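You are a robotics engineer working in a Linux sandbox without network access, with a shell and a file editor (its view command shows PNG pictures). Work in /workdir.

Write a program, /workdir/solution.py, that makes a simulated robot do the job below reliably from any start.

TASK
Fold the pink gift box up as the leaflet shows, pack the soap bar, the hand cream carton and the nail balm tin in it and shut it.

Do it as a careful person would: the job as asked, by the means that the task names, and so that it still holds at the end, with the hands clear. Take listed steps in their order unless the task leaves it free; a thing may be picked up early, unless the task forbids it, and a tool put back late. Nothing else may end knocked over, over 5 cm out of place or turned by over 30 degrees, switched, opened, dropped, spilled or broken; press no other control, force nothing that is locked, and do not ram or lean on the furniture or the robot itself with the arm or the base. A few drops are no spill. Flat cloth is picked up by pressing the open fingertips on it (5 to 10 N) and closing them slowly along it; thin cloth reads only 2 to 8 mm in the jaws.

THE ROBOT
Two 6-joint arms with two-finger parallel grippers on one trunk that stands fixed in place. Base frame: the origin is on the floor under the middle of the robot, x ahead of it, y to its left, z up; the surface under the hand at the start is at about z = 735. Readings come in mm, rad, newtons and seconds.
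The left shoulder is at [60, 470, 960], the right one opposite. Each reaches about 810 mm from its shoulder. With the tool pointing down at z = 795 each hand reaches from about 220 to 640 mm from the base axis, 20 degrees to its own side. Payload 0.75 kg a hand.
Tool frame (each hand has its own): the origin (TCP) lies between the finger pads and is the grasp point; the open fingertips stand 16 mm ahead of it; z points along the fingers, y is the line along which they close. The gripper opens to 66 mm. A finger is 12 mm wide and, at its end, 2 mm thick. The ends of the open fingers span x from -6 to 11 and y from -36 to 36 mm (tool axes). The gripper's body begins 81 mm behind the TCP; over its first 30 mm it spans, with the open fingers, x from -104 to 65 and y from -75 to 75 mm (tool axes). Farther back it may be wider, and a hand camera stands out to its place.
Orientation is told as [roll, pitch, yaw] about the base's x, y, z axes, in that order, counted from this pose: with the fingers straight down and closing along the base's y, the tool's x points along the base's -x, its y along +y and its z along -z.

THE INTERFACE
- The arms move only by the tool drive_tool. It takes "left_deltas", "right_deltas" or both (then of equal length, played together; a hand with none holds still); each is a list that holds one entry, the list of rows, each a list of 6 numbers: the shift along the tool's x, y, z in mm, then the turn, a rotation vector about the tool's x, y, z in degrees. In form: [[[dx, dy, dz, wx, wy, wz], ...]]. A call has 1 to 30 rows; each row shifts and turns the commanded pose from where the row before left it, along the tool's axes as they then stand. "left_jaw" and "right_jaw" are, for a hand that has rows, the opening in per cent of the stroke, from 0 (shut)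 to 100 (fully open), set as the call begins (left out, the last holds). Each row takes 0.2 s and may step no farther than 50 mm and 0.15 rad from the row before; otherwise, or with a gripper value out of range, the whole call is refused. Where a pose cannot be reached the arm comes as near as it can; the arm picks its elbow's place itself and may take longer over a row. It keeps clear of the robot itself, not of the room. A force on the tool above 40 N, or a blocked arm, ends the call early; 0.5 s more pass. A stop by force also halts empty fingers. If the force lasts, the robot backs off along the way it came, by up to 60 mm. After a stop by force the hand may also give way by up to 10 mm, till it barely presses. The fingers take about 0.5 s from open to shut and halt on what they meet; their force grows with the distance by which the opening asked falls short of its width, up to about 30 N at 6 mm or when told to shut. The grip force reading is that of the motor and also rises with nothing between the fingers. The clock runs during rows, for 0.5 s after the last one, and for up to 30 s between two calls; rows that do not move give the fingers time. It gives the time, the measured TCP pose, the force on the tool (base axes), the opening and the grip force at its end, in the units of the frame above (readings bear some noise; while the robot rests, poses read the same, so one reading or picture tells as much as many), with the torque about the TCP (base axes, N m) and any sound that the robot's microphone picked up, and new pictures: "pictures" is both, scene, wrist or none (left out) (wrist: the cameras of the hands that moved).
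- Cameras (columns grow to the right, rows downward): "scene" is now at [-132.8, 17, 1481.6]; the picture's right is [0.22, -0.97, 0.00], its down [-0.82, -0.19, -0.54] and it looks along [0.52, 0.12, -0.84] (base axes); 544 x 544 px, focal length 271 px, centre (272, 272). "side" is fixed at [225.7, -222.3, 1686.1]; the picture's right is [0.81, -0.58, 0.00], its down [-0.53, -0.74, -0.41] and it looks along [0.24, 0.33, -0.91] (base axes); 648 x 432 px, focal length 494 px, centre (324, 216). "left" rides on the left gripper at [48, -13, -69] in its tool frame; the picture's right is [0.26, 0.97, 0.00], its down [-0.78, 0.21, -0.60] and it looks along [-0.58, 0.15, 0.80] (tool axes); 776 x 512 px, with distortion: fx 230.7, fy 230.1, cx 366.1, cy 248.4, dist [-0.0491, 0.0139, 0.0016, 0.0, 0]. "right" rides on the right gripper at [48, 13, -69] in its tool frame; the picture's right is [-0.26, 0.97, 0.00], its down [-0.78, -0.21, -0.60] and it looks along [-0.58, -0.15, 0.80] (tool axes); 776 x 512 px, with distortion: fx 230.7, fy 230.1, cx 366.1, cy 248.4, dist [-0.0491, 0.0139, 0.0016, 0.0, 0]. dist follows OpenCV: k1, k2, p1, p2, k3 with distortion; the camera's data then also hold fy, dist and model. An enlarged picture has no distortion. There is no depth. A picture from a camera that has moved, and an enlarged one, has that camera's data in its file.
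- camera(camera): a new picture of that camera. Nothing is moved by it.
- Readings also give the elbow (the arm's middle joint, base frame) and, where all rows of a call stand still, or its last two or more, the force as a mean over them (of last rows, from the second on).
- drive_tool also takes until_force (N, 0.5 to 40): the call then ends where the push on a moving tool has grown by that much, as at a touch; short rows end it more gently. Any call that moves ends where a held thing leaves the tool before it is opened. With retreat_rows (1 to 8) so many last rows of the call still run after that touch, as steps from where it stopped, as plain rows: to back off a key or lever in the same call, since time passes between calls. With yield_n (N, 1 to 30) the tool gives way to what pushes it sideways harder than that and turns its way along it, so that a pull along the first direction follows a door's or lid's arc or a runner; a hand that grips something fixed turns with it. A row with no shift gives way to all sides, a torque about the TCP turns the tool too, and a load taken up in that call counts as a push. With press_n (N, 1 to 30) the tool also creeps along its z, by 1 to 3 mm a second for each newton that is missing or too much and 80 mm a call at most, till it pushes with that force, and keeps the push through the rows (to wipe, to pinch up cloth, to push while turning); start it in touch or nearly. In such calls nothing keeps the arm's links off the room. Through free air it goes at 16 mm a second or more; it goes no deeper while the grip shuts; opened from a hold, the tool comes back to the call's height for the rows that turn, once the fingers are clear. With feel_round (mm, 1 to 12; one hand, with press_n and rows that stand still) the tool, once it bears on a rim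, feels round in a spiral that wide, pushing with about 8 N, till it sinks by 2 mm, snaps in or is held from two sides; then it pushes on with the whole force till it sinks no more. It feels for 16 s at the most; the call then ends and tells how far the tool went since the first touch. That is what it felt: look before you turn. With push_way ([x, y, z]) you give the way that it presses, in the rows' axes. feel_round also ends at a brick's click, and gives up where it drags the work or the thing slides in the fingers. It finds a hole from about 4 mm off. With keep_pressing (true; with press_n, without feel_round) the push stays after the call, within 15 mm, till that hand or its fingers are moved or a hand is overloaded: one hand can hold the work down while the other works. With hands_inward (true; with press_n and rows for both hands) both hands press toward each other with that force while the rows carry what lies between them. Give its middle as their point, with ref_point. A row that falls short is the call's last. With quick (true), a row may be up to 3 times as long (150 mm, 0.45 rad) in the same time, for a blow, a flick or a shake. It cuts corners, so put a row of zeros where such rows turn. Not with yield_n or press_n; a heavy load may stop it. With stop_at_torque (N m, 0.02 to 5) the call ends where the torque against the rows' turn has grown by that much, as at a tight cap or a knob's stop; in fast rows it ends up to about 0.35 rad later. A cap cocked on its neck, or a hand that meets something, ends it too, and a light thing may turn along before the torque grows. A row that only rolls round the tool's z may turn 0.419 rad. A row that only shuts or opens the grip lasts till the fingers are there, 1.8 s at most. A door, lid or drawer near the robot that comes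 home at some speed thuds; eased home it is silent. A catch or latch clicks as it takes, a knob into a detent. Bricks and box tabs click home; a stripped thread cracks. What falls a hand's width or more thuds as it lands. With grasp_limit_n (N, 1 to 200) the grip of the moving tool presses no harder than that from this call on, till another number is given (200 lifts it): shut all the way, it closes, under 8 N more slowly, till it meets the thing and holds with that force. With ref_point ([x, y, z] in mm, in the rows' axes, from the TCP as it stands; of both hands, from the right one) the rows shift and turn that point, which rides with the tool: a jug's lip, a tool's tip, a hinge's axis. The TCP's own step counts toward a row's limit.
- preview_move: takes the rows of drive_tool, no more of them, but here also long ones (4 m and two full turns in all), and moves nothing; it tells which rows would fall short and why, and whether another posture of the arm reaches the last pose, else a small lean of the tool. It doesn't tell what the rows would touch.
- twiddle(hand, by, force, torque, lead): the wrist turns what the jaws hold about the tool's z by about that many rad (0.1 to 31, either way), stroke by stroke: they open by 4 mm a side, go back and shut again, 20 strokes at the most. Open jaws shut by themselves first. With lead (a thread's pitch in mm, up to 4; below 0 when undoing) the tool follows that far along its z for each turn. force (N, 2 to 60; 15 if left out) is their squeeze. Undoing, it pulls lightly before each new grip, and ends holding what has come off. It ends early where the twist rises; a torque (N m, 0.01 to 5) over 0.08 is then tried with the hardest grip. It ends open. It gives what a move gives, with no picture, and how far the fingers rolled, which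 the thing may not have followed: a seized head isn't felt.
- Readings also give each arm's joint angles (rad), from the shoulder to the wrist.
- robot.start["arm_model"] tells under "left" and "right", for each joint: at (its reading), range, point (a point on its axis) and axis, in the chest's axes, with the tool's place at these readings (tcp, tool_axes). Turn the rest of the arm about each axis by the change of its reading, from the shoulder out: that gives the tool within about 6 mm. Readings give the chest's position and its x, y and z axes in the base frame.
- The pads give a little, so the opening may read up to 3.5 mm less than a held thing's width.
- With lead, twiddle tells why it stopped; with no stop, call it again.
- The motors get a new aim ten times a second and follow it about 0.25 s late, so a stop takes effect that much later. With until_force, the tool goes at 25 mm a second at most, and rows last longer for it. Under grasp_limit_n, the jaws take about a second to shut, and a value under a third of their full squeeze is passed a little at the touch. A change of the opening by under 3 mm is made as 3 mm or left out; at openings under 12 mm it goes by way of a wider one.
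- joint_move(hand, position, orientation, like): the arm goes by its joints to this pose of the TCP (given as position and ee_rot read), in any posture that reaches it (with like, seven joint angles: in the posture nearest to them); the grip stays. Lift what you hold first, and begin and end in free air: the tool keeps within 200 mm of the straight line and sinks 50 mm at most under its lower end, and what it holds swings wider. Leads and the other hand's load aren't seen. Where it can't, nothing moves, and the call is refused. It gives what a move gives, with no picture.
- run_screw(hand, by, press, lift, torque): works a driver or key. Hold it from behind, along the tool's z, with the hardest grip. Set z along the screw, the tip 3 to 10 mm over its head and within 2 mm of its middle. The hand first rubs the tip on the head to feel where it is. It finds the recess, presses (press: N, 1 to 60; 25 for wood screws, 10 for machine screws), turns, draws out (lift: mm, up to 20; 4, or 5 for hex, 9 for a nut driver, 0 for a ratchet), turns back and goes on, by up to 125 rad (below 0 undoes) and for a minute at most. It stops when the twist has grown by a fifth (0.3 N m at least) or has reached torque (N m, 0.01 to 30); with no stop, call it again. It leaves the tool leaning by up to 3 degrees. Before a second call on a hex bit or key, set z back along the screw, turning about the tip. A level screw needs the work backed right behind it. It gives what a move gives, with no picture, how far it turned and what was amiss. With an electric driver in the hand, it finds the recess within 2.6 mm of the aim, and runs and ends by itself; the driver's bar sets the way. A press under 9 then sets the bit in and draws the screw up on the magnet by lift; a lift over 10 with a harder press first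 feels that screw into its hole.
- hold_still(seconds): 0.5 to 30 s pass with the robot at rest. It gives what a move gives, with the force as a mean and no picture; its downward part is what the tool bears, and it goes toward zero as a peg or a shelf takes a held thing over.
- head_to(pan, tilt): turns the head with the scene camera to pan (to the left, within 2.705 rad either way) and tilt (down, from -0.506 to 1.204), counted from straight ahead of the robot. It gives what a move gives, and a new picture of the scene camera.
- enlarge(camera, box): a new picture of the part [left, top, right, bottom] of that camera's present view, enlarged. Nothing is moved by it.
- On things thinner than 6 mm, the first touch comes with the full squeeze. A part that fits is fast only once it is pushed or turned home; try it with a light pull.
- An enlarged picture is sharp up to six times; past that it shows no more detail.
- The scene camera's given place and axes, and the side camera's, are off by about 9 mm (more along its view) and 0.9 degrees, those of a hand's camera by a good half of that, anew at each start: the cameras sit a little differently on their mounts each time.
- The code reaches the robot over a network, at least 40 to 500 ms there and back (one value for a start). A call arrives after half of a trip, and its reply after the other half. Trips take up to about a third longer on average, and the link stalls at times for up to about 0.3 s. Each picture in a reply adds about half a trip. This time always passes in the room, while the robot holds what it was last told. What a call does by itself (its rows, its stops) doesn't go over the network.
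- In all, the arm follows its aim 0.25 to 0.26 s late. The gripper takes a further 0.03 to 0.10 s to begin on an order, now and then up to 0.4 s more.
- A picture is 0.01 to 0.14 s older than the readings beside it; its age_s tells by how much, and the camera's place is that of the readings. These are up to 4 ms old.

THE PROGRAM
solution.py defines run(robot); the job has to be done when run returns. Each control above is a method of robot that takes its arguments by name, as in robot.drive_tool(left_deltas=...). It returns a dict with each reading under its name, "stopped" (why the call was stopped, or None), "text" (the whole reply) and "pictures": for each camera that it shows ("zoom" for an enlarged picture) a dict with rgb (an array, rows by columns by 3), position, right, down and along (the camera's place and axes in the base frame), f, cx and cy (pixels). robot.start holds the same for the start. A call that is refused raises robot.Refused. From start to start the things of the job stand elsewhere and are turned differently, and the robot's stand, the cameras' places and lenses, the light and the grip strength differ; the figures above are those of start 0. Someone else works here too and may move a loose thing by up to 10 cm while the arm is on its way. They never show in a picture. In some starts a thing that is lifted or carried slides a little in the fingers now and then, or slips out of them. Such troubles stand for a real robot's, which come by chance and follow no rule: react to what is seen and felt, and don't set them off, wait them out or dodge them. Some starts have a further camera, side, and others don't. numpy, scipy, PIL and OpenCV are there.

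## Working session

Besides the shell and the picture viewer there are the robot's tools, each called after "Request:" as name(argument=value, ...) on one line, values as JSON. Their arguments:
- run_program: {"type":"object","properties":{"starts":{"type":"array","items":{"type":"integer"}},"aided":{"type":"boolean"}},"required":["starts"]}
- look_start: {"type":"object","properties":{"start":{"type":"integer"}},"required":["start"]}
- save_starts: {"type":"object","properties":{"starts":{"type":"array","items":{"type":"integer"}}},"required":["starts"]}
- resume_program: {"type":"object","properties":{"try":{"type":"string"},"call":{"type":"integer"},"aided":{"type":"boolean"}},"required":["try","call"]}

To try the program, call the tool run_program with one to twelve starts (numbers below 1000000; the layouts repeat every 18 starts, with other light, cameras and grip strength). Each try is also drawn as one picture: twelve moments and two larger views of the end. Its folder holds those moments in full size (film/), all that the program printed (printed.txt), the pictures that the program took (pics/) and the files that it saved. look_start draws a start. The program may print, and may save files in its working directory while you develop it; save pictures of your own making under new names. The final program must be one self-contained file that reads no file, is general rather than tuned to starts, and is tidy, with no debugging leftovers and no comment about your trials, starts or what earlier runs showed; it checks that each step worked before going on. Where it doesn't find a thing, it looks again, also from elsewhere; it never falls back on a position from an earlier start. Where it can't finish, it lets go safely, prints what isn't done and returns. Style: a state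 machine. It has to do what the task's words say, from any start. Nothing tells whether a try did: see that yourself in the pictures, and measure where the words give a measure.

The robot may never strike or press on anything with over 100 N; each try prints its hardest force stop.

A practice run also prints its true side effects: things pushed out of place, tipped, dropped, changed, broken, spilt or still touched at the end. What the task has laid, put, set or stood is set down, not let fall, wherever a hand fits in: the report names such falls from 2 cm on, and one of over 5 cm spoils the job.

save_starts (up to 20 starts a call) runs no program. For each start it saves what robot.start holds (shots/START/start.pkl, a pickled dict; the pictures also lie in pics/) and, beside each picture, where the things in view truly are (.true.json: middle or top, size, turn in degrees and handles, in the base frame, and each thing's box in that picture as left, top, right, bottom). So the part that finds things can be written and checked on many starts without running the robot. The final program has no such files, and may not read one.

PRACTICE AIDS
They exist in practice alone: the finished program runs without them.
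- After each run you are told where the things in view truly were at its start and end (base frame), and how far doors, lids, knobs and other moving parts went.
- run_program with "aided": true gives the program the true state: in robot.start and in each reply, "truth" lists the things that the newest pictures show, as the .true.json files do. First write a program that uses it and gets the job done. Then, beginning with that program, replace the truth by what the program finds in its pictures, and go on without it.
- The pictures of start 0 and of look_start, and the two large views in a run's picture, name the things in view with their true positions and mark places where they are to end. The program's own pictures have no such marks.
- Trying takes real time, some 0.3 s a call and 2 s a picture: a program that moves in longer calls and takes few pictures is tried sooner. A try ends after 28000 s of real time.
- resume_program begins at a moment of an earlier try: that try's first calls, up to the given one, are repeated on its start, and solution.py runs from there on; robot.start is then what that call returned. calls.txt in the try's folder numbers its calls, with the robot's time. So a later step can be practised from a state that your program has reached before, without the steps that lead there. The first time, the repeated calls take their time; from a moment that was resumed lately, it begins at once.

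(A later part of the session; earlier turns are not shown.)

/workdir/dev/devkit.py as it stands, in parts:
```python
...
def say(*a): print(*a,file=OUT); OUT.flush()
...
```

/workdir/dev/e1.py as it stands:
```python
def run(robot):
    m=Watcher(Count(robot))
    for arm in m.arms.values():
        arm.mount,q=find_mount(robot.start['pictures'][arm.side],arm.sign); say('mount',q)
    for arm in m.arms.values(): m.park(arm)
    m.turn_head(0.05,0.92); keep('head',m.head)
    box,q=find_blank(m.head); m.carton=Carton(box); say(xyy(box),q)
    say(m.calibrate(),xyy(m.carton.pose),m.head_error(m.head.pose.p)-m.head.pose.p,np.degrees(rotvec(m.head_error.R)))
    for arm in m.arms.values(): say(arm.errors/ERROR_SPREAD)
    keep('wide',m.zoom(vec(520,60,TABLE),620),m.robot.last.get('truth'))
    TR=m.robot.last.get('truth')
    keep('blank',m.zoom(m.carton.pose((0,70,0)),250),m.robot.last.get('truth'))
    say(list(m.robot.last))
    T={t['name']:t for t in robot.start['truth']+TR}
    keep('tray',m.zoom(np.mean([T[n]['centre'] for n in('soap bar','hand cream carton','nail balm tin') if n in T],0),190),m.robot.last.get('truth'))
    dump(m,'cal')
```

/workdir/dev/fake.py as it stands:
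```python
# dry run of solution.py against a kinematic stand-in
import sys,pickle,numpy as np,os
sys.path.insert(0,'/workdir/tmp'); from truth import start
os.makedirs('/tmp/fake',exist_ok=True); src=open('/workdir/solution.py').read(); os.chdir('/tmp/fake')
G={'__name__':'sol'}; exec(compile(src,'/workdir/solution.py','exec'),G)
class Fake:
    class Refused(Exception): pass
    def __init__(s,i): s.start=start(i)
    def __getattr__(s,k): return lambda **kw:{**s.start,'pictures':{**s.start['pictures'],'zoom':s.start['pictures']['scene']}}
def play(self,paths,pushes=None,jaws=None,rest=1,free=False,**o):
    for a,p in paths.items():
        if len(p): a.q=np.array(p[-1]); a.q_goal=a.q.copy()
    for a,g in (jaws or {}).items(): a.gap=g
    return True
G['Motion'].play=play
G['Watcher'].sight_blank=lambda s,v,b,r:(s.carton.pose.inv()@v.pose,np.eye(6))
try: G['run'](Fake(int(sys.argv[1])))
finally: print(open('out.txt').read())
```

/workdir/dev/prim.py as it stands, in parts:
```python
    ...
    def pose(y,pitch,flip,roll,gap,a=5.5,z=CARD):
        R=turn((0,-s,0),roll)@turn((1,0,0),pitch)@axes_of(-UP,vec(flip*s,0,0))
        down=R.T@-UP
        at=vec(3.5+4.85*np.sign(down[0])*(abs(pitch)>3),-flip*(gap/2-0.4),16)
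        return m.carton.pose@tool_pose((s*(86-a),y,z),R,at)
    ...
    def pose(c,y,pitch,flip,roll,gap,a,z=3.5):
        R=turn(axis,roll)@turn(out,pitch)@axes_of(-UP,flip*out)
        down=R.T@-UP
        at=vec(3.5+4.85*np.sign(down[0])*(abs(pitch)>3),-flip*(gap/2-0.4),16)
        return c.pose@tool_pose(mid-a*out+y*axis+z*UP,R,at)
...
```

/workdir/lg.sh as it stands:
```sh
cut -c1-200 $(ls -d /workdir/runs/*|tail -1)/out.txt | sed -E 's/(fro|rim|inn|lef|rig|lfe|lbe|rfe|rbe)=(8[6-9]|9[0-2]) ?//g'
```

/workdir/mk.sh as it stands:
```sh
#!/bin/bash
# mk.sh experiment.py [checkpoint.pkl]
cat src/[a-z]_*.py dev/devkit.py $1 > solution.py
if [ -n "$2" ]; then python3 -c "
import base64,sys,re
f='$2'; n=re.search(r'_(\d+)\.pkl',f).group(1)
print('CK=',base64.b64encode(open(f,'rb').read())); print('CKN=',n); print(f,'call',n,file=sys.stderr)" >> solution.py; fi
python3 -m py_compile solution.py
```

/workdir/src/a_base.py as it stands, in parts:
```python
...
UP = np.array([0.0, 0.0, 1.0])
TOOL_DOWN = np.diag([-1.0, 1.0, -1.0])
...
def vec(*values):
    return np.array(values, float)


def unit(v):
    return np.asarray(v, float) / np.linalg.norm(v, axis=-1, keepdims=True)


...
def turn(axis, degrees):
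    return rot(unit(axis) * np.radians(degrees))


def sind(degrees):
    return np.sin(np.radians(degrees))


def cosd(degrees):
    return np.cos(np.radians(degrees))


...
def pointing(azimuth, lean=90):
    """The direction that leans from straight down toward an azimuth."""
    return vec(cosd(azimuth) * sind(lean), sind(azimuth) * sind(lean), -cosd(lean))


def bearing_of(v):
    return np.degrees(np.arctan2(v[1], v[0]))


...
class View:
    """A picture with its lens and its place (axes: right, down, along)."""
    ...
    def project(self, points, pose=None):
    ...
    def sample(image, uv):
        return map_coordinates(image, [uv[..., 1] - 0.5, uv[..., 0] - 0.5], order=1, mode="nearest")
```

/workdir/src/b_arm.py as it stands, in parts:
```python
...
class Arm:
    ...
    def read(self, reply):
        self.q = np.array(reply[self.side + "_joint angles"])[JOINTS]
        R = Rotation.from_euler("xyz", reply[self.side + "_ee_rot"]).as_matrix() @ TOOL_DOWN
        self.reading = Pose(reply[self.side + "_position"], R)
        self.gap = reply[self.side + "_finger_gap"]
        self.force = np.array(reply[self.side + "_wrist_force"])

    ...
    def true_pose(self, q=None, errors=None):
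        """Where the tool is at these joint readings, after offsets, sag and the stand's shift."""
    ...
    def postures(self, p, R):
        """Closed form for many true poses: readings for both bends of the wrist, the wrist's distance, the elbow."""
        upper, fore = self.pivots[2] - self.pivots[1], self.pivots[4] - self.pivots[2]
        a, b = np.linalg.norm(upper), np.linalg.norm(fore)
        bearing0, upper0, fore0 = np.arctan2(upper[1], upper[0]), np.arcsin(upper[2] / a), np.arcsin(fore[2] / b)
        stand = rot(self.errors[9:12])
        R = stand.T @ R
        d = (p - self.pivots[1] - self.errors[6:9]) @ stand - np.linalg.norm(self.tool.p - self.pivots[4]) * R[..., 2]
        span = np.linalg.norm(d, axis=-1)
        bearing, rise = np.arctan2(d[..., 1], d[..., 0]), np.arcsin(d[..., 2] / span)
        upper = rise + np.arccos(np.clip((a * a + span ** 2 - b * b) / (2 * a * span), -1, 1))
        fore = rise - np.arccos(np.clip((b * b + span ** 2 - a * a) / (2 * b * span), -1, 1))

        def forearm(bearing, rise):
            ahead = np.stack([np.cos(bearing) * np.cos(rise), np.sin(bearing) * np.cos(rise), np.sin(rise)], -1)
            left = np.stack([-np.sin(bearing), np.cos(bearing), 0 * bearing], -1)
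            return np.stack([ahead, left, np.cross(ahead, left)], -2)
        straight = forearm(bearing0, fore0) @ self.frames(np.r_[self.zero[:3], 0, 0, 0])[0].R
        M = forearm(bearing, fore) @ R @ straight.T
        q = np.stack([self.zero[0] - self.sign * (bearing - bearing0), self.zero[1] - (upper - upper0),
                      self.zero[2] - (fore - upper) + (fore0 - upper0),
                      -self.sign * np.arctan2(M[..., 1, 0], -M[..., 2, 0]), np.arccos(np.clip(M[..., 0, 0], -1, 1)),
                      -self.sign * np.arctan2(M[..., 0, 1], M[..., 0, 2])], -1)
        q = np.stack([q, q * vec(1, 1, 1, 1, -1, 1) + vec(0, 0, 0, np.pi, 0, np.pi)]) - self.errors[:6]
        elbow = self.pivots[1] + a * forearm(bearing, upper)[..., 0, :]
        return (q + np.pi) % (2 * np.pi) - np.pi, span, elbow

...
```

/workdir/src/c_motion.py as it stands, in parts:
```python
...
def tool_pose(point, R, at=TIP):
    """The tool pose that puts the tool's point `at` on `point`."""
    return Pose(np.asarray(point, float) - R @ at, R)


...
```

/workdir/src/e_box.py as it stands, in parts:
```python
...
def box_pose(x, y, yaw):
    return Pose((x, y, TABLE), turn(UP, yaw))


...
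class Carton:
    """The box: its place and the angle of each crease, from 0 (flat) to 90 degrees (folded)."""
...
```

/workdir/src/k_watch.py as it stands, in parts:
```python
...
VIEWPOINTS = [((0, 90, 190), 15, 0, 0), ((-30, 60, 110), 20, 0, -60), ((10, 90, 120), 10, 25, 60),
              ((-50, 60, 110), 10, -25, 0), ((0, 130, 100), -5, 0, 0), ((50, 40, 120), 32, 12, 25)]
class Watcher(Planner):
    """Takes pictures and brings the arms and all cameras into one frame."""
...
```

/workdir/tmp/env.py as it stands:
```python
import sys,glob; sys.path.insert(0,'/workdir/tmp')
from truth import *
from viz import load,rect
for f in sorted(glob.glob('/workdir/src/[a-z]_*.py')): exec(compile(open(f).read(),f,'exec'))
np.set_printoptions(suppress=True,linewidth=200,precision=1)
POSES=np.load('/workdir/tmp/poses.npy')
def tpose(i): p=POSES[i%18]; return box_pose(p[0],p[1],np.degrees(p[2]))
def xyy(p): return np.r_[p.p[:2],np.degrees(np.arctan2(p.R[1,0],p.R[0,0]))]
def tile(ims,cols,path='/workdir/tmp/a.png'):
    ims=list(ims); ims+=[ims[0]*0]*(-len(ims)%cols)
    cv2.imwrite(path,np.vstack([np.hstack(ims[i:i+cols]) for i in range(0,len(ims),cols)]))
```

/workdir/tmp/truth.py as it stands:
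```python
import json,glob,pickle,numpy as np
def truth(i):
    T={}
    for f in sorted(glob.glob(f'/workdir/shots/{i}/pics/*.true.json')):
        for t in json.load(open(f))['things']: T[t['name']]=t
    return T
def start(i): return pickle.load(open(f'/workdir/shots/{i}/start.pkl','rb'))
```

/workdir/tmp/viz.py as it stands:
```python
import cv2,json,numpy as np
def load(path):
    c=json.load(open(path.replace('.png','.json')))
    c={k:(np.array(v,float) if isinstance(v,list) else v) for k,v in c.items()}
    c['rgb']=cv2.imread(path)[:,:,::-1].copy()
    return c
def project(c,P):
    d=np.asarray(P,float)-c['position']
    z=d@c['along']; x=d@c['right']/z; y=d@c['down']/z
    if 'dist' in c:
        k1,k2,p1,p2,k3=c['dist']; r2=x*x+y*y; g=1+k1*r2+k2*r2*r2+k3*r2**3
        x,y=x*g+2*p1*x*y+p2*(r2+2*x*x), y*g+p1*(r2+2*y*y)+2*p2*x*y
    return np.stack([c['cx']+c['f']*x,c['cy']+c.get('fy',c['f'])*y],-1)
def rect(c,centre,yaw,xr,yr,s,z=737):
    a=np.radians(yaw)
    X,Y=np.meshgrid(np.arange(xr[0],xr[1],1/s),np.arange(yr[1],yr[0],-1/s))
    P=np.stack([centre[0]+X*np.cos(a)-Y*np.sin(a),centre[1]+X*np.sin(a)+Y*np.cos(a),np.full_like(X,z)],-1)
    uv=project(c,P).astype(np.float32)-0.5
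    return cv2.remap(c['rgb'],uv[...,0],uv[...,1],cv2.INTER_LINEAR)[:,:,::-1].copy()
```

View /workdir/tmp/a.png

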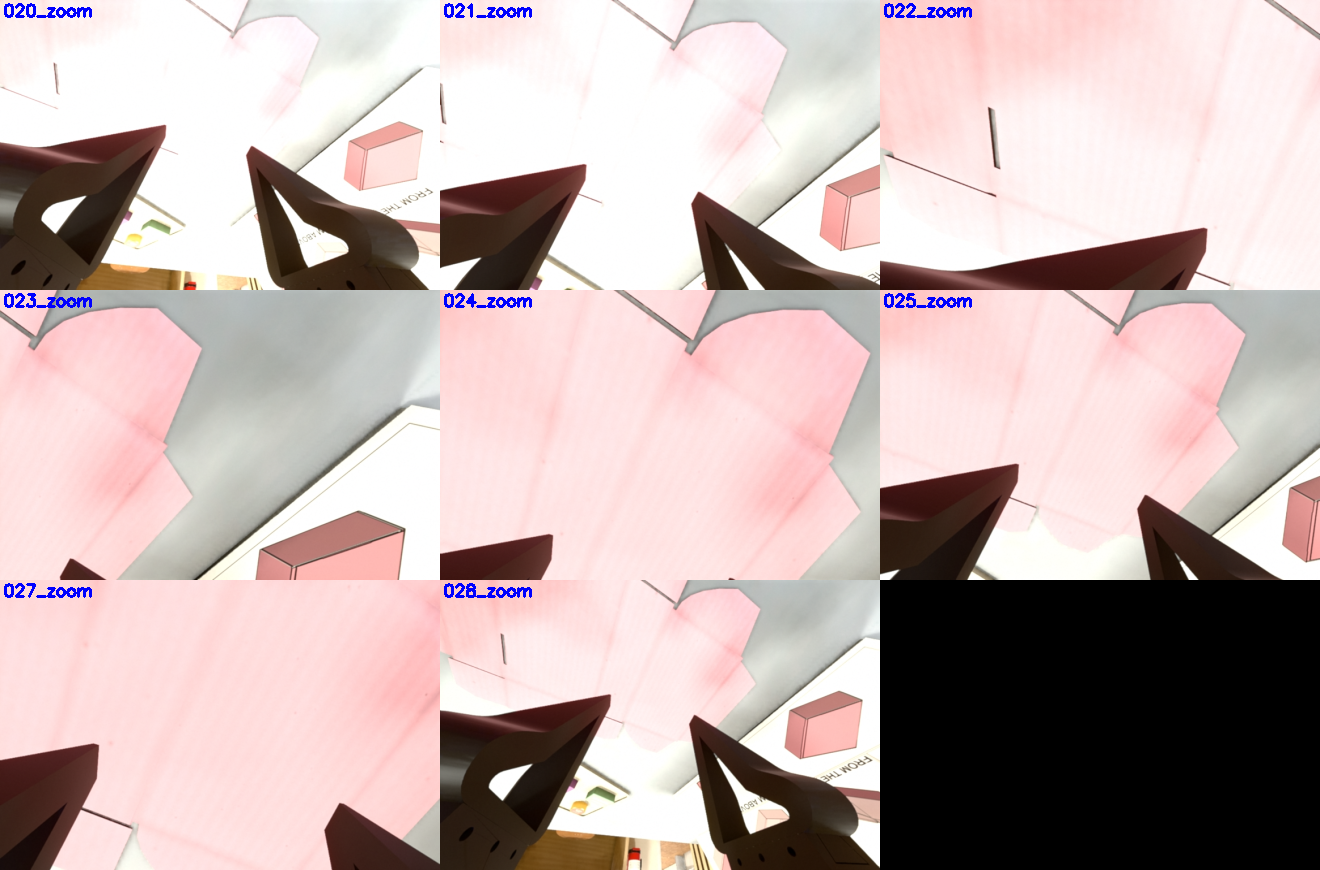

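```bash
cd /workdir && ls runs/042_start12/pics; cat > dev/e2.py <<'E'
def run(robot):
    def st(t,p): im=p['rgb']; say(t,round(im.mean(),1),round(100*(im.min(2)>248).mean()),np.percentile(im.mean(2),10).round(1))
    for k in range(5): st('full',robot.camera(camera='left')['pictures']['left'])
    for k in range(4): st('top',robot.enlarge(camera='left',box=[200,0,500,198])['pictures']['zoom'])
    for k in range(4): st('full',robot.camera(camera='left')['pictures']['left'])
    for k in range(3): st('finger',robot.enlarge(camera='left',box=[0,400,150,500])['pictures']['zoom'])
    for k in range(3): st('full',robot.camera(camera='left')['pictures']['left'])
    for k in range(3): st('fullzoom',robot.enlarge(camera='left',box=[0,0,776,512])['pictures']['zoom'])
E
./mk.sh dev/e2.py
```

```text
019_left.json
019_left.png
020_zoom.json
020_zoom.png
021_zoom.json
021_zoom.png
022_zoom.json
022_zoom.png
023_zoom.json
023_zoom.png
024_zoom.json
024_zoom.png
025_zoom.json
025_zoom.png
027_zoom.json
027_zoom.png
028_zoom.json
028_zoom.png
029_left.json
029_left.png
```

Request:
resume_program(try="041_start12", call=13)

```text
start 12: the program ran to its end; ended at 44 s after 22 calls; force stops 0; side effects: none; picture: runs/043_start12/film.png
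truly, at the start (base frame, mm): pink gift box middle [261.0, 170.0, 736.0], turned -49.0 degrees; soap bar middle [578.0, 22.0, 749.0], turned -160.0 degrees; pink gift box inside top [262.0, 171.0, 737.0], turned -49.0 degrees; hand cream carton middle [503.0, -43.0, 749.0], turned -78.0 degrees; nail balm tin middle [599.0, -66.0, 748.0], turned -166.0 degrees; pink gift box right back ear middle [399.0, 142.0, 736.0], turned to 0.0 degrees (shut 90.0, open 0.0); pink gift box back wall middle [326.0, 227.0, 736.0], turned to -0.0 degrees (shut 90.0, open 0.0); pink gift box right lid wing middle [457.0, 206.0, 736.0], turned to 0.0 degrees (shut 90.0, open 0.0); pink gift box right side middle [335.0, 86.0, 736.0], turned to -0.0 degrees (shut 90.0, open 0.0); pink gift box lid middle [387.0, 281.0, 736.0], turned to -0.0 degrees (shut 90.0, open 0.0); pink gift box lid flap middle [446.0, 332.0, 736.0], turned to -0.0 degrees (shut 90.0, open 0.0); pink gift box right front ear middle [270.0, 29.0, 736.0], turned to -0.0 degrees (shut 90.0, open 0.0); pink gift box left back ear middle [252.0, 310.0, 736.0], turned to 0.0 degrees (shut 90.0, open 0.0); pink gift box front wall middle [197.0, 114.0, 736.0], turned to -0.0 degrees (shut 90.0, open 0.0); pink gift box left lid wing middle [323.0, 359.0, 736.0], turned to 0.0 degrees (shut 90.0, open 0.0); pink gift box left side middle [187.0, 254.0, 736.0], turned to -0.0 degrees (shut 90.0, open 0.0)
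truly, at the end (base frame, mm): pink gift box middle [261.0, 170.0, 736.0], turned -49.0 degrees; soap bar middle [578.0, 22.0, 749.0], turned -160.0 degrees; pink gift box inside top [262.0, 171.0, 737.0], turned -49.0 degrees; hand cream carton middle [503.0, -43.0, 749.0], turned -78.0 degrees; nail balm tin middle [599.0, -66.0, 748.0], turned -166.0 degrees; pink gift box lid middle [387.0, 281.0, 736.0], turned to -0.0 degrees (shut 90.0, open 0.0); pink gift box back wall middle [326.0, 227.0, 736.0], turned to -0.0 degrees (shut 90.0, open 0.0); pink gift box right lid wing middle [457.0, 206.0, 736.0], turned to 0.0 degrees (shut 90.0, open 0.0); pink gift box left lid wing middle [323.0, 359.0, 736.0], turned to 0.0 degrees (shut 90.0, open 0.0); pink gift box right back ear middle [399.0, 142.0, 736.0], turned to 0.0 degrees (shut 90.0, open 0.0); pink gift box lid flap middle [446.0, 332.0, 736.0], turned to -0.0 degrees (shut 90.0, open 0.0); pink gift box left back ear middle [252.0, 310.0, 736.0], turned to 0.0 degrees (shut 90.0, open 0.0); pink gift box right side middle [335.0, 86.0, 736.0], turned to -0.0 degrees (shut 90.0, open 0.0); pink gift box left side middle [187.0, 254.0, 736.0], turned to -0.0 degrees (shut 90.0, open 0.0); pink gift box front wall middle [197.0, 114.0, 736.0], turned to -0.0 degrees (shut 90.0, open 0.0); pink gift box right front ear middle [270.0, 29.0, 736.0], turned to -0.0 degrees (shut 90.0, open 0.0)
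truly, parts that move: pink gift box right back ear turns from 90 (shut) to 0 (open) degrees: 0 at the start, 0 to 0 on the way, 0 at the end; pink gift box back wall turns from 90 (shut) to 0 (open) degrees: -0 at the start, -0 to -0 on the way, -0 at the end; pink gift box right lid wing turns from 90 (shut) to 0 (open) degrees: 0 at the start, 0 to 0 on the way, 0 at the end; pink gift box right side turns from 90 (shut) to 0 (open) degrees: -0 at the start, -0 to -0 on the way, -0 at the end; pink gift box lid turns from 90 (shut) to 0 (open) degrees: -0 at the start, -0 to -0 on the way, -0 at the end; pink gift box lid flap turns from 90 (shut) to 0 (open) degrees: -0 at the start, -0 to -0 on the way, -0 at the end; pink gift box right front ear turns from 90 (shut) to 0 (open) degrees: -0 at the start, -0 to -0 on the way, -0 at the end; pink gift box left back ear turns from 90 (shut) to 0 (open) degrees: 0 at the start, 0 to 0 on the way, 0 at the end
```

```bash
cd /workdir && ./lg.sh
```

```text
full 192.2 60 41.3
full 190.2 51 39.3
full 184.9 34 36.0
full 185.3 36 36.3
full 186.3 39 36.7
top 205.6 0 183.7
top 203.7 0 181.3
top 212.7 0 192.7
top 204.1 0 181.7
full 187.8 44 37.7
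full 192.3 60 41.7
full 183.4 26 35.3
full 187.5 43 37.3
finger 80.4 0 32.0
finger 74.4 0 29.3
finger 79.6 0 31.7
full 185.6 37 36.3
full 184.6 33 35.7
full 190.0 51 39.3
fullzoom 154.8 0 21.0
fullzoom 167.4 12 24.7
fullzoom 165.0 9 24.0
```

```bash
cd /workdir && ls runs/037_start5/pics | head -8; for d in runs/0[23]*; do echo $d $(ls $d/pics/*zoom.png 2>/dev/null | wc -l) $(ls $d/pics/*.true.json 2>/dev/null | wc -l); done | tr '\n' ';'; python3 - <<'E'
import glob,cv2,numpy as np,pickle
ims=[]
for s in (4,8,13,15,16,10):
    for n in ('wide','tray'):
        d=pickle.load(open(f'/workdir/runs/041_start{s}/{n}.pkl','rb')); ims.append(cv2.resize(cv2.imdecode(d['png'],1)[:,:,::-1],(340,340),interpolation=cv2.INTER_AREA))
cv2.imwrite('/workdir/tmp/a.png',np.vstack([np.hstack(ims[i:i+4]) for i in range(0,12,4)]))
E
```

```text
316_zoom.json
316_zoom.png
337_zoom.json
337_zoom.png
354_left.json
354_left.png
362_zoom.json
362_zoom.png
runs/020_start5 0 0;runs/021_start5 0 0;runs/022_start5 0 0;runs/023_start5 6 0;runs/024_start5 1 0;runs/025_start5 4 0;runs/026_start5 0 0;runs/027_start5 2 0;runs/028_start5 0 0;runs/029_start5 11 0;runs/030_start5 5 0;runs/031_start14 1 0;runs/031_start3 2 0;runs/031_start9 4 0;runs/032_start3 2 0;runs/032_start9 2 0;runs/033_start3 2 0;runs/033_start9 2 0;runs/034_start9 8 0;runs/035_start5 5 0;runs/036_start5 15 0;runs/037_start5 13 0;runs/038_start5 5 0;runs/039_start5 5 0;
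```

View /workdir/tmp/a.png

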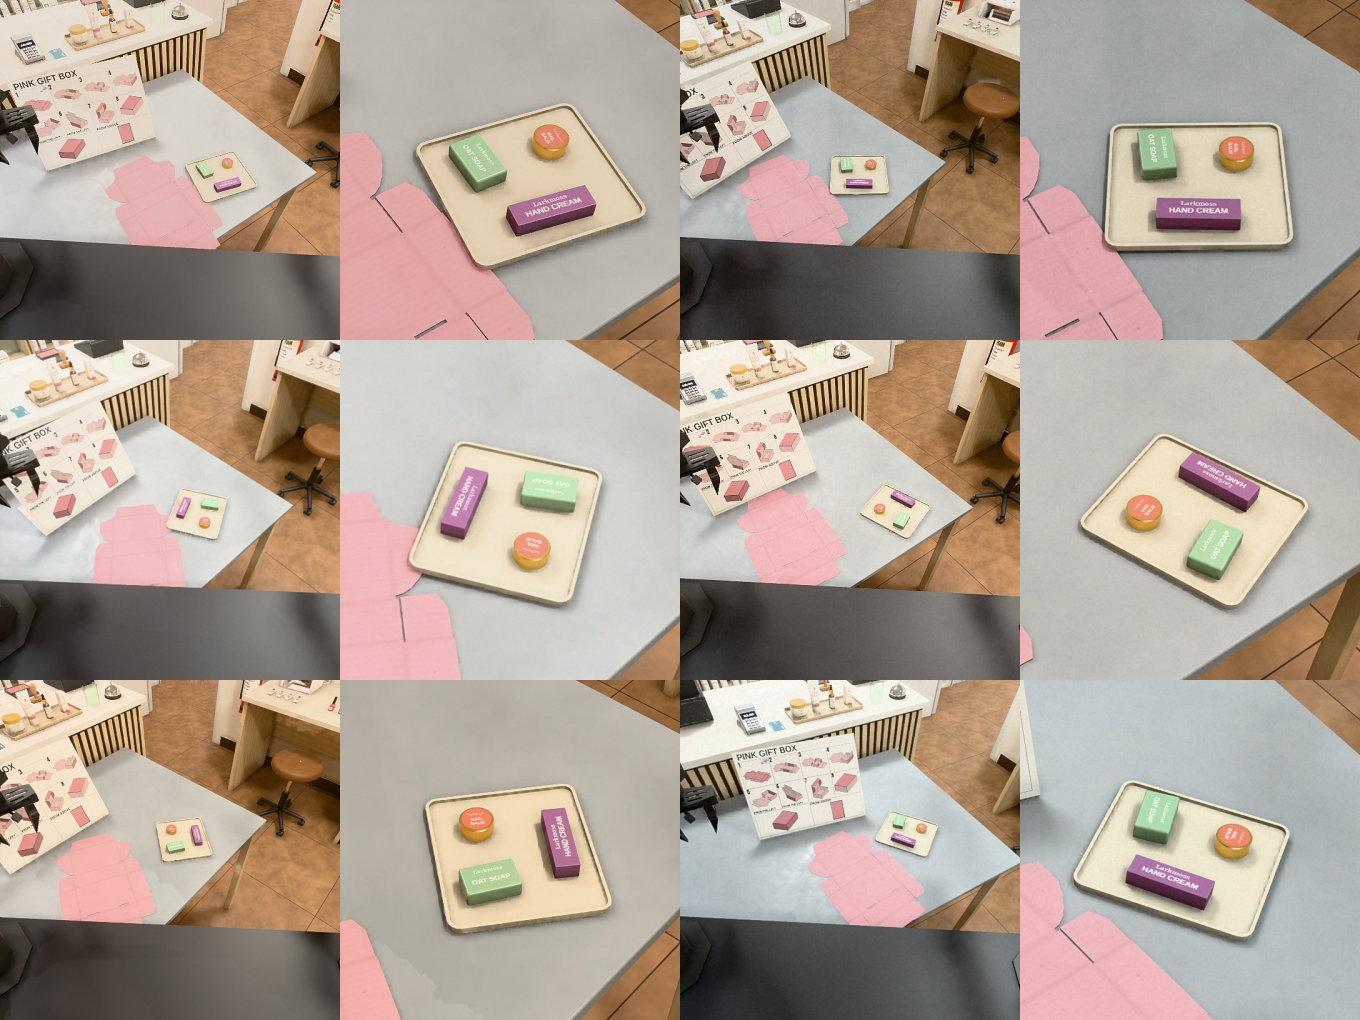

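```bash
cd /workdir && cat runs/041_start2/out.txt runs/041_start14/out.txt; tail -12 runs/041_start2/printed.txt; ./mk.sh dev/e1.py; python3 dev/fake.py 2 2>&1 | tail -5
```

```text
mount 1.0
mount 0.9692307692307692
[316.  46. -80.] 0.6184072519277597
cal left [0.  7.2 0.3] [0.9]
cal left [ 5.6 -5.3  0.2] [0.5 0.4]
cal left [-3.6  1.3  2.3] [1.1 0.3 0.5]
cal left [ 1.2 -0.   0.3] [1.2 0.6 1.  1.1]
cal left [ 0.3  1.  -0.7] [1.4 0.6 1.3 0.8 1.1]
cal left [1.2 1.9 1.3] [1.6 0.7 1.3 0.8 1.1 0.8]
mount 1.0
mount 1.0
[ 308.  -18. -104.] 0.6407610637064596
cal left [11.4  5.3  1.6] [5.3]
cal left [-3.2 -0.5 -1.3] [0.5 0.3]
cal left [2.6 1.3 0.8] [1.2 0.6 1. ]
cal left [ 2.1  0.  -0.5] [1.  0.6 1.2 0.3]
cal left [ 0.6 -0.2 -0.5] [1.  0.6 1.3 0.3 0.7]
cal left [0.8 1.2 0.5] [1.  0.6 1.5 0.3 0.7 0.6]
  File "solution.py", line 1014, in run
    say(m.calibrate(),xyy(m.carton.pose),m.head_error(m.head.pose.p)-m.head.pose.p,np.degrees(rotvec(m.head_error.R)))
        ~~~~~~~~~~~^^
  File "solution.py", line 948, in calibrate
    self.visit(arm, *viewpoint)
    ~~~~~~~~~~^^^^^^^^^^^^^^^^^
  File "solution.py", line 919, in visit
    plan = self.choose(plans, [Stage(self.carton)], "a viewpoint", self.bulk(self.other(arm)))
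  File "solution.py", line 765, in choose
    raise Trouble(f"no hand can get at {what}")
<run_path>.Trouble: no hand can get at a viewpoint
  File "/workdir/solution.py", line 919, in visit
    plan = self.choose(plans, [Stage(self.carton)], "a viewpoint", self.bulk(self.other(arm)))
  File "/workdir/solution.py", line 765, in choose
    raise Trouble(f"no hand can get at {what}")
sol.Trouble: no hand can get at a viewpoint
```

```bash
cd /workdir && cat > tmp/t2.py <<'E'
from env import *
class R: start=start(2)
m=Watcher(R); m.carton=Carton(box_pose(316,46,-80))
arm=m.arms['right']; spot,away,aside,roll=VIEWPOINTS[0]
point=m.carton.pose(vec(arm.sign,1,1)*spot); bearing=bearing_of(point-arm.pivots[1])
for back in range(-60,300,30):
    Rr=turn(UP,bearing)@turn((1,0,0),aside)@turn((0,1,0),-away-back/10)@TOOL_DOWN
    p=tool_pose(point-back*pointing(bearing),Rr); q,span,el=arm.postures(p.p,p.R); print(back,p.p,q[0],span)
E
cd tmp && python3 t2.py
```

```text
-60 [437.8 112.8 941.4] [-2.1  1.   0.3 -3.1  1.8  0. ] 686.8209304827883
-30 [421.   86.9 941.4] [-2.1  0.9  0.3 -3.1  1.9  0. ] 646.6699764789078
0 [404.2  61.  941.4] [-2.1  0.9  0.3 -3.1  1.9  0. ] 606.5988939891872
30 [387.4  35.1 941.3] [-2.1  0.6  1.1 -3.1  2.3  0. ] 566.6383590497355
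60 [370.7   9.2 941.2] [-2.1  0.4  1.4 -3.1  2.5  0. ] 526.8208802947125
90 [353.9 -16.7 941. ] [-2.1  0.3  1.6 -3.1  2.7  0. ] 487.1814970883175
120 [337.1 -42.6 940.8] [-2.1  0.1  1.8 -3.1  2.8  0. ] 447.75884737378516
150 [320.4 -68.4 940.6] [-2.1  0.   2.  -3.1  2.9  0. ] 408.59683833833964
180 [303.6 -94.3 940.3] [-2.1 -0.1  2.2 -3.1  3.   0. ] 369.7473352562978
210 [ 286.8 -120.1  940. ] [-2.1 -0.2  2.3 -0.   3.1  3.1] 331.27464101652856
240 [ 270.1 -145.9  939.6] [-2.1 -0.3  2.5 -0.   3.   3.1] 293.2632750490123
270 [ 253.4 -171.8  939.2] [-2.1 -0.4  2.6 -0.   3.   3.1] 255.83216746709155
```

```bash
cd /workdir && python3 - <<'E'
f='src/b_arm.py'; s=open(f).read()
s=s.replace("""        bearing0, upper0, fore0 = np.arctan2(upper[1], upper[0]), np.arcsin(upper[2] / a), np.arcsin(fore[2] / b)
""","""        ahead0 = unit((upper + fore) * (1, 1, 0))
        bearing0 = np.arctan2(ahead0[1], ahead0[0])
        upper0, fore0 = np.arctan2(upper[2], upper @ ahead0), np.arctan2(fore[2], fore @ ahead0)
""")
open(f,'w').write(s)
E
cd tmp && python3 t2.py | head -4; cat > t2.py <<'E'
from env import *
for i in range(18):
    class R: start=start(i)
    m=Watcher(R)
    for arm in m.arms.values():
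        p=arm.true_pose(); q,span,el=arm.postures(p.p,p.R); print(i,np.abs(q[0]-arm.q).max().round(3),p.p,end=' ')
    print()
E
python3 t2.py; cd ..; python3 - <<'E'
import cv2,numpy as np
a=[cv2.imread(f) for f in ['runs/041_start14/pics/016_left.png','runs/041_start13/pics/016_left.png']]
cv2.imwrite('tmp/a.png',np.hstack(a))
E
```

```text
-60 [437.8 112.8 941.4] [ 1.   1.1  0.2  0.   1.7 -0. ] 686.8209304827883
-30 [421.   86.9 941.4] [ 1.   1.1  0.2  0.   1.6 -0. ] 646.6699764789078
0 [404.2  61.  941.4] [ 1.   1.1  0.2  0.   1.6 -0. ] 606.5988939891872
30 [387.4  35.1 941.3] [ 1.   0.7  0.9  0.   1.2 -0. ] 566.6383590497355
0 0.0 [386.4 154.2 964.9] 0 0.0 [ 374.  -183.5 1004.8] 
1 0.001 [ 273.6   91.7 1066.1] 1 0.0 [ 318.7 -152.5 1050.9] 
2 0.001 [351.8  13.8 972.6] 2 0.0 [ 311.5 -374.5 1007.5] 
3 0.0 [ 346.2   60.8 1014.8] 3 0.0 [ 396.3 -278.2 1029.5] 
4 0.0 [ 336.7  103.6 1044.4] 4 0.0 [ 321.  -146.5 1040.5] 
5 0.001 [347.7  54.9 992.3] 5 0.0 [ 454.9 -307.3  990.1] 
6 0.001 [376.6 178.6 966.8] 6 0.0 [ 394.9 -202.   961.5] 
7 0.0 [ 368.9  304.  1015.8] 7 0.0 [ 336.  -104.6 1026.4] 
8 0.0 [ 335.9  249.3 1037.4] 8 0.001 [346.1 -63.4 978.4] 
9 0.0 [ 352.     3.8 1003. ] 9 0.0 [ 448.  -336.5  995.2] 
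10 0.001 [ 286.5   31.7 1053.8] 10 0.0 [ 324.8 -262.1 1055.7] 
11 0.0 [377.9 177.2 985.1] 11 0.0 [ 331.1 -120.8 1015.9] 
12 0.0 [377.6 176.  961.1] 12 0.001 [ 335.1 -108.7 1050.5] 
13 0.0 [366.5 199.8 981.6] 13 0.0 [ 272.1  -97.1 1062.2] 
14 0.002 [352.3  -1.3 994.5] 14 0.0 [ 339.  -486.5 1003. ] 
15 0.0 [ 324.5  140.4 1018.2] 15 0.0 [ 380.2 -169.3  975.2] 
16 0.0 [ 395.1  352.9 1010.5] 16 0.001 [ 345.9  -64.5 1009.3] 
17 0.0 [ 306.8  175.2 1065.2] 17 0.0 [ 425.3 -758.1  955.3] [ WARN:0@0.009] global loadsave.cpp:275 findDecoder imread_('runs/041_start14/pics/016_left.png'): can't open/read file: check file path/integrity
Traceback (most recent call last):
  File "<stdin>", line 3, in <module>
ValueError: all the input arrays must have same number of dimensions, but the array at index 0 has 1 dimension(s) and the array at index 1 has 3 dimension(s)
```

View /workdir/tmp/a.png

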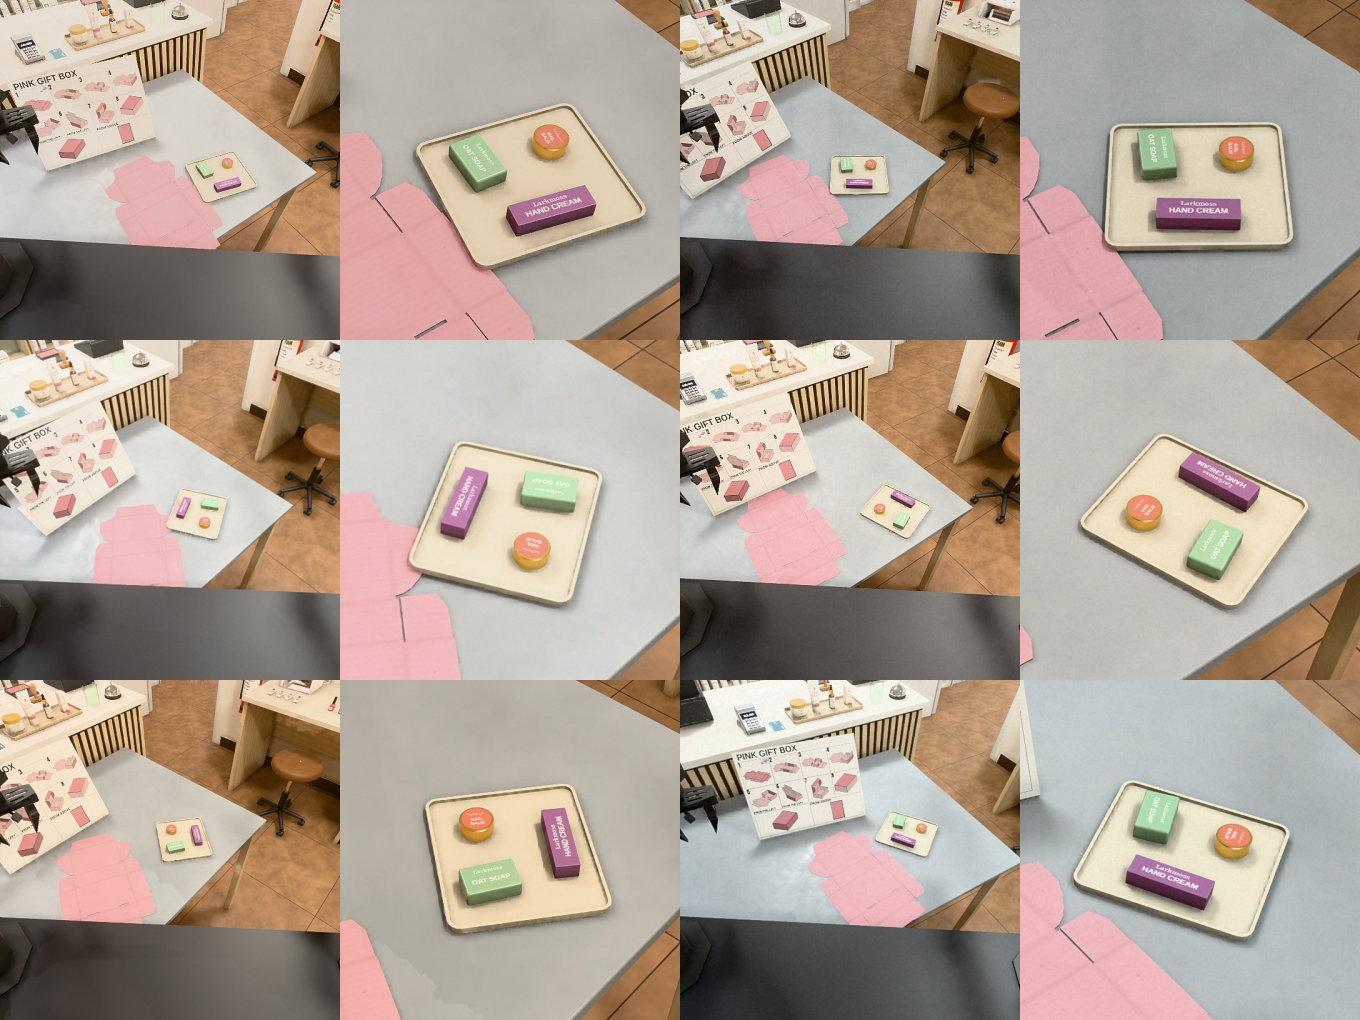

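```bash
cd /workdir && cat >> tmp/env.py <<'E'
def kept(f):
    d=pickle.load(open(f,'rb')); R=d['R']
    v=View(dict(rgb=cv2.imdecode(d['png'],1),f=d['focal'][0],fy=d['focal'][1],cx=d['centre'][0],cy=d['centre'][1],dist=d['dist'],right=R[:,0],down=R[:,1],along=R[:,2],position=d['p'])); return v,d['extra']
E
cd tmp && cat > t2.py <<'E'
from env import *
ims=[]
for s in (0,1,10,4):
    v,T=kept(f'../runs/041_start{s}/wide.pkl')
    e=[t for t in T if 'leaf' in t['name'] or 'easel' in t['name']]; print(e if s==0 else [(t['centre'],t['yaw']) for t in e])
    if s==0: print([(t['name'],t.get('centre'),t.get('size'),t.get('yaw')) for t in T if 'gift' not in t['name']])
    t=e[0]; P=box_pose(*t['centre'][:2],t['yaw'])
    uv=v.project(P((0,0,130))); im=cv2.getRectSubPix(v.rgb[:,:,::-1].copy(),(260,220),tuple(uv-.5)); im=cv2.resize(im,None,fx=2.5,fy=2.5,interpolation=cv2.INTER_CUBIC)
    for p in [(x,y,z) for x in(-210,210) for y,z in((-96,0),(96,0),(96,265),(0,265))]:
        cv2.circle(im,tuple(((v.project(P(p))-uv+(130,110))*2.5).astype(int)),3,(255,0,0),-1)
    ims.append(im)
tile(ims,2)
E
python3 t2.py
```

```text
[{'name': 'gift box leaflet', 'centre': [712.0, 292.0, 868.0], 'size': [420.0, 193.0, 265.0], 'yaw': -67.0, 'tilt': 0, 'foot_top_z': [735.0, 1000.0]}]
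[('soap bar', [606.0, -127.0, 749.0], [62.0, 40.0, 20.0], 80.0), ('hand cream carton', [586.0, -30.0, 749.0], [90.0, 28.0, 20.0], 162.0), ('nail balm tin', [519.0, -103.0, 748.0], [40.0, 40.0, 18.0], 74.0)]
[([717.0, 299.0, 868.0], -66.0)]
[]Traceback (most recent call last):
  File "/workdir/tmp/t2.py", line 7, in <module>
    t=e[0]; P=box_pose(*t['centre'][:2],t['yaw'])
      ~^^^
IndexError: list index out of range
```

```bash
cd /workdir/tmp && sed -i 's/(0,1,10,4)/(0,1,13,4)/' t2.py && python3 t2.py >/dev/null
```

```text
(no output)
```

View /workdir/tmp/a.png

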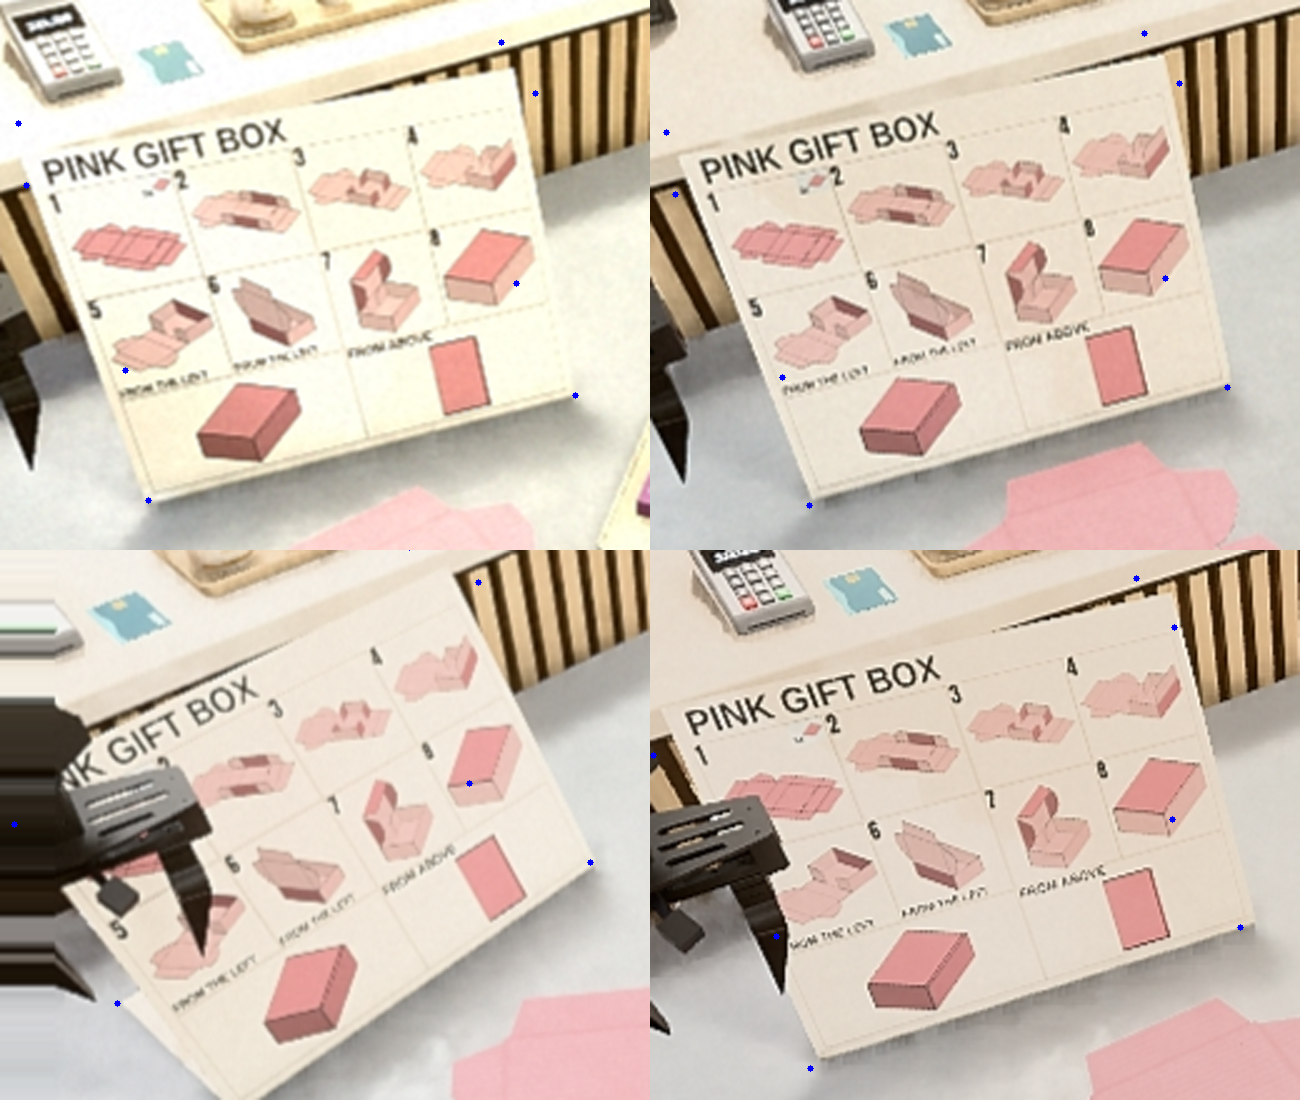

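```bash
cd /workdir/tmp && cat > t2.py <<'E'
from env import *
for s in (0,1):
    v,T=kept(f'../runs/041_start{s}/wide.pkl')
    t=[t for t in T if 'leaf' in t['name']][0]; P=box_pose(*t['centre'][:2],t['yaw'])
    X,S=np.meshgrid(np.arange(-210,210),np.arange(0,297))
    pts=P(np.dstack([X,-96+S*sind(27),S*cosd(27)])); pk=v.sample(v.pink,v.project(pts)); pk-=np.median(pk)
    n,l,st,c=cv2.connectedComponentsWithStats((pk>0.03).astype(np.uint8))
    print([(int(c[i,0]-210),int(c[i,1]),int(st[i,2]),int(st[i,3]),round(float(np.median(pk[l==i])),2)) for i in range(1,n) if st[i,4]>300])
# colours
for s in (0,1,4,7,8,10,12,13,15,16):
    v,T=kept(f'../runs/041_start{s}/tray.pkl'); o=[]
    D={t['name']:t for t in T}
    def col(p):
        c=np.median(np.stack([v.sample(v.smooth[...,k],v.project(p)) for k in range(3)],-1),0); return c
    g=np.array([(x,y,0) for x in np.linspace(-1,1,9) for y in np.linspace(-1,1,9)])
    for n in('soap bar','hand cream carton','nail balm tin'):
        t=D[n]; o.append(col(box_pose(*t['centre'][:2],t['yaw'])(g*t['size']*.3+(0,0,23))))
    t=D['nail balm tin']; o.append(col(box_pose(*t['centre'][:2],t['yaw'])(g*5+(45,-45,4)))); o.append(col(box_pose(*t['centre'][:2],t['yaw'])(g*200+(45,-45,0))))
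    print(s,*[c.astype(int) for c in o])
E
python3 t2.py
```

```text
[(99, 45, 51, 71, 0.14), (-102, 49, 97, 75, 0.14), (43, 135, 59, 73, 0.06), (147, 139, 87, 68, 0.09), (-55, 137, 60, 62, 0.05), (-149, 140, 86, 52, 0.06), (-152, 217, 87, 44, 0.13), (-52, 227, 83, 38, 0.05), (151, 227, 85, 39, 0.04), (46, 227, 80, 36, 0.05)]
[(104, 50, 51, 71, 0.14), (-96, 54, 98, 76, 0.13), (49, 140, 59, 73, 0.06), (154, 143, 88, 69, 0.08), (-48, 141, 59, 62, 0.05), (-142, 145, 86, 52, 0.05), (-144, 222, 87, 44, 0.11), (157, 230, 87, 40, 0.05), (-44, 232, 81, 38, 0.05), (53, 231, 81, 38, 0.05)]
0 [213 251 188] [211 158 185] [250 166 123] [254 254 220] [219 214 201]
1 [182 218 166] [184 129 163] [235 138 109] [236 221 190] [185 183 175]
4 [173 202 153] [174 112 149] [219 138 113] [223 204 175] [186 176 167]
7 [191 219 177] [193 135 174] [230 140 120] [230 213 191] [204 197 195]
8 [160 195 154] [162 116 149] [225 126  96] [216 206 180] [166 166 166]
10 [175 220 175] [172 119 166] [236 141 110] [235 228 204] [184 186 189]
12 [223 253 199] [222 158 192] [249 167 140] [254 249 215] [233 226 214]
13 [197 234 185] [201 146 182] [239 155 130] [240 227 203] [210 205 199]
15 [188 223 173] [194 138 174] [240 146 114] [241 226 197] [191 190 183]
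16 [182 209 156] [185 124 151] [239 136 104] [241 218 182] [184 178 166]
```

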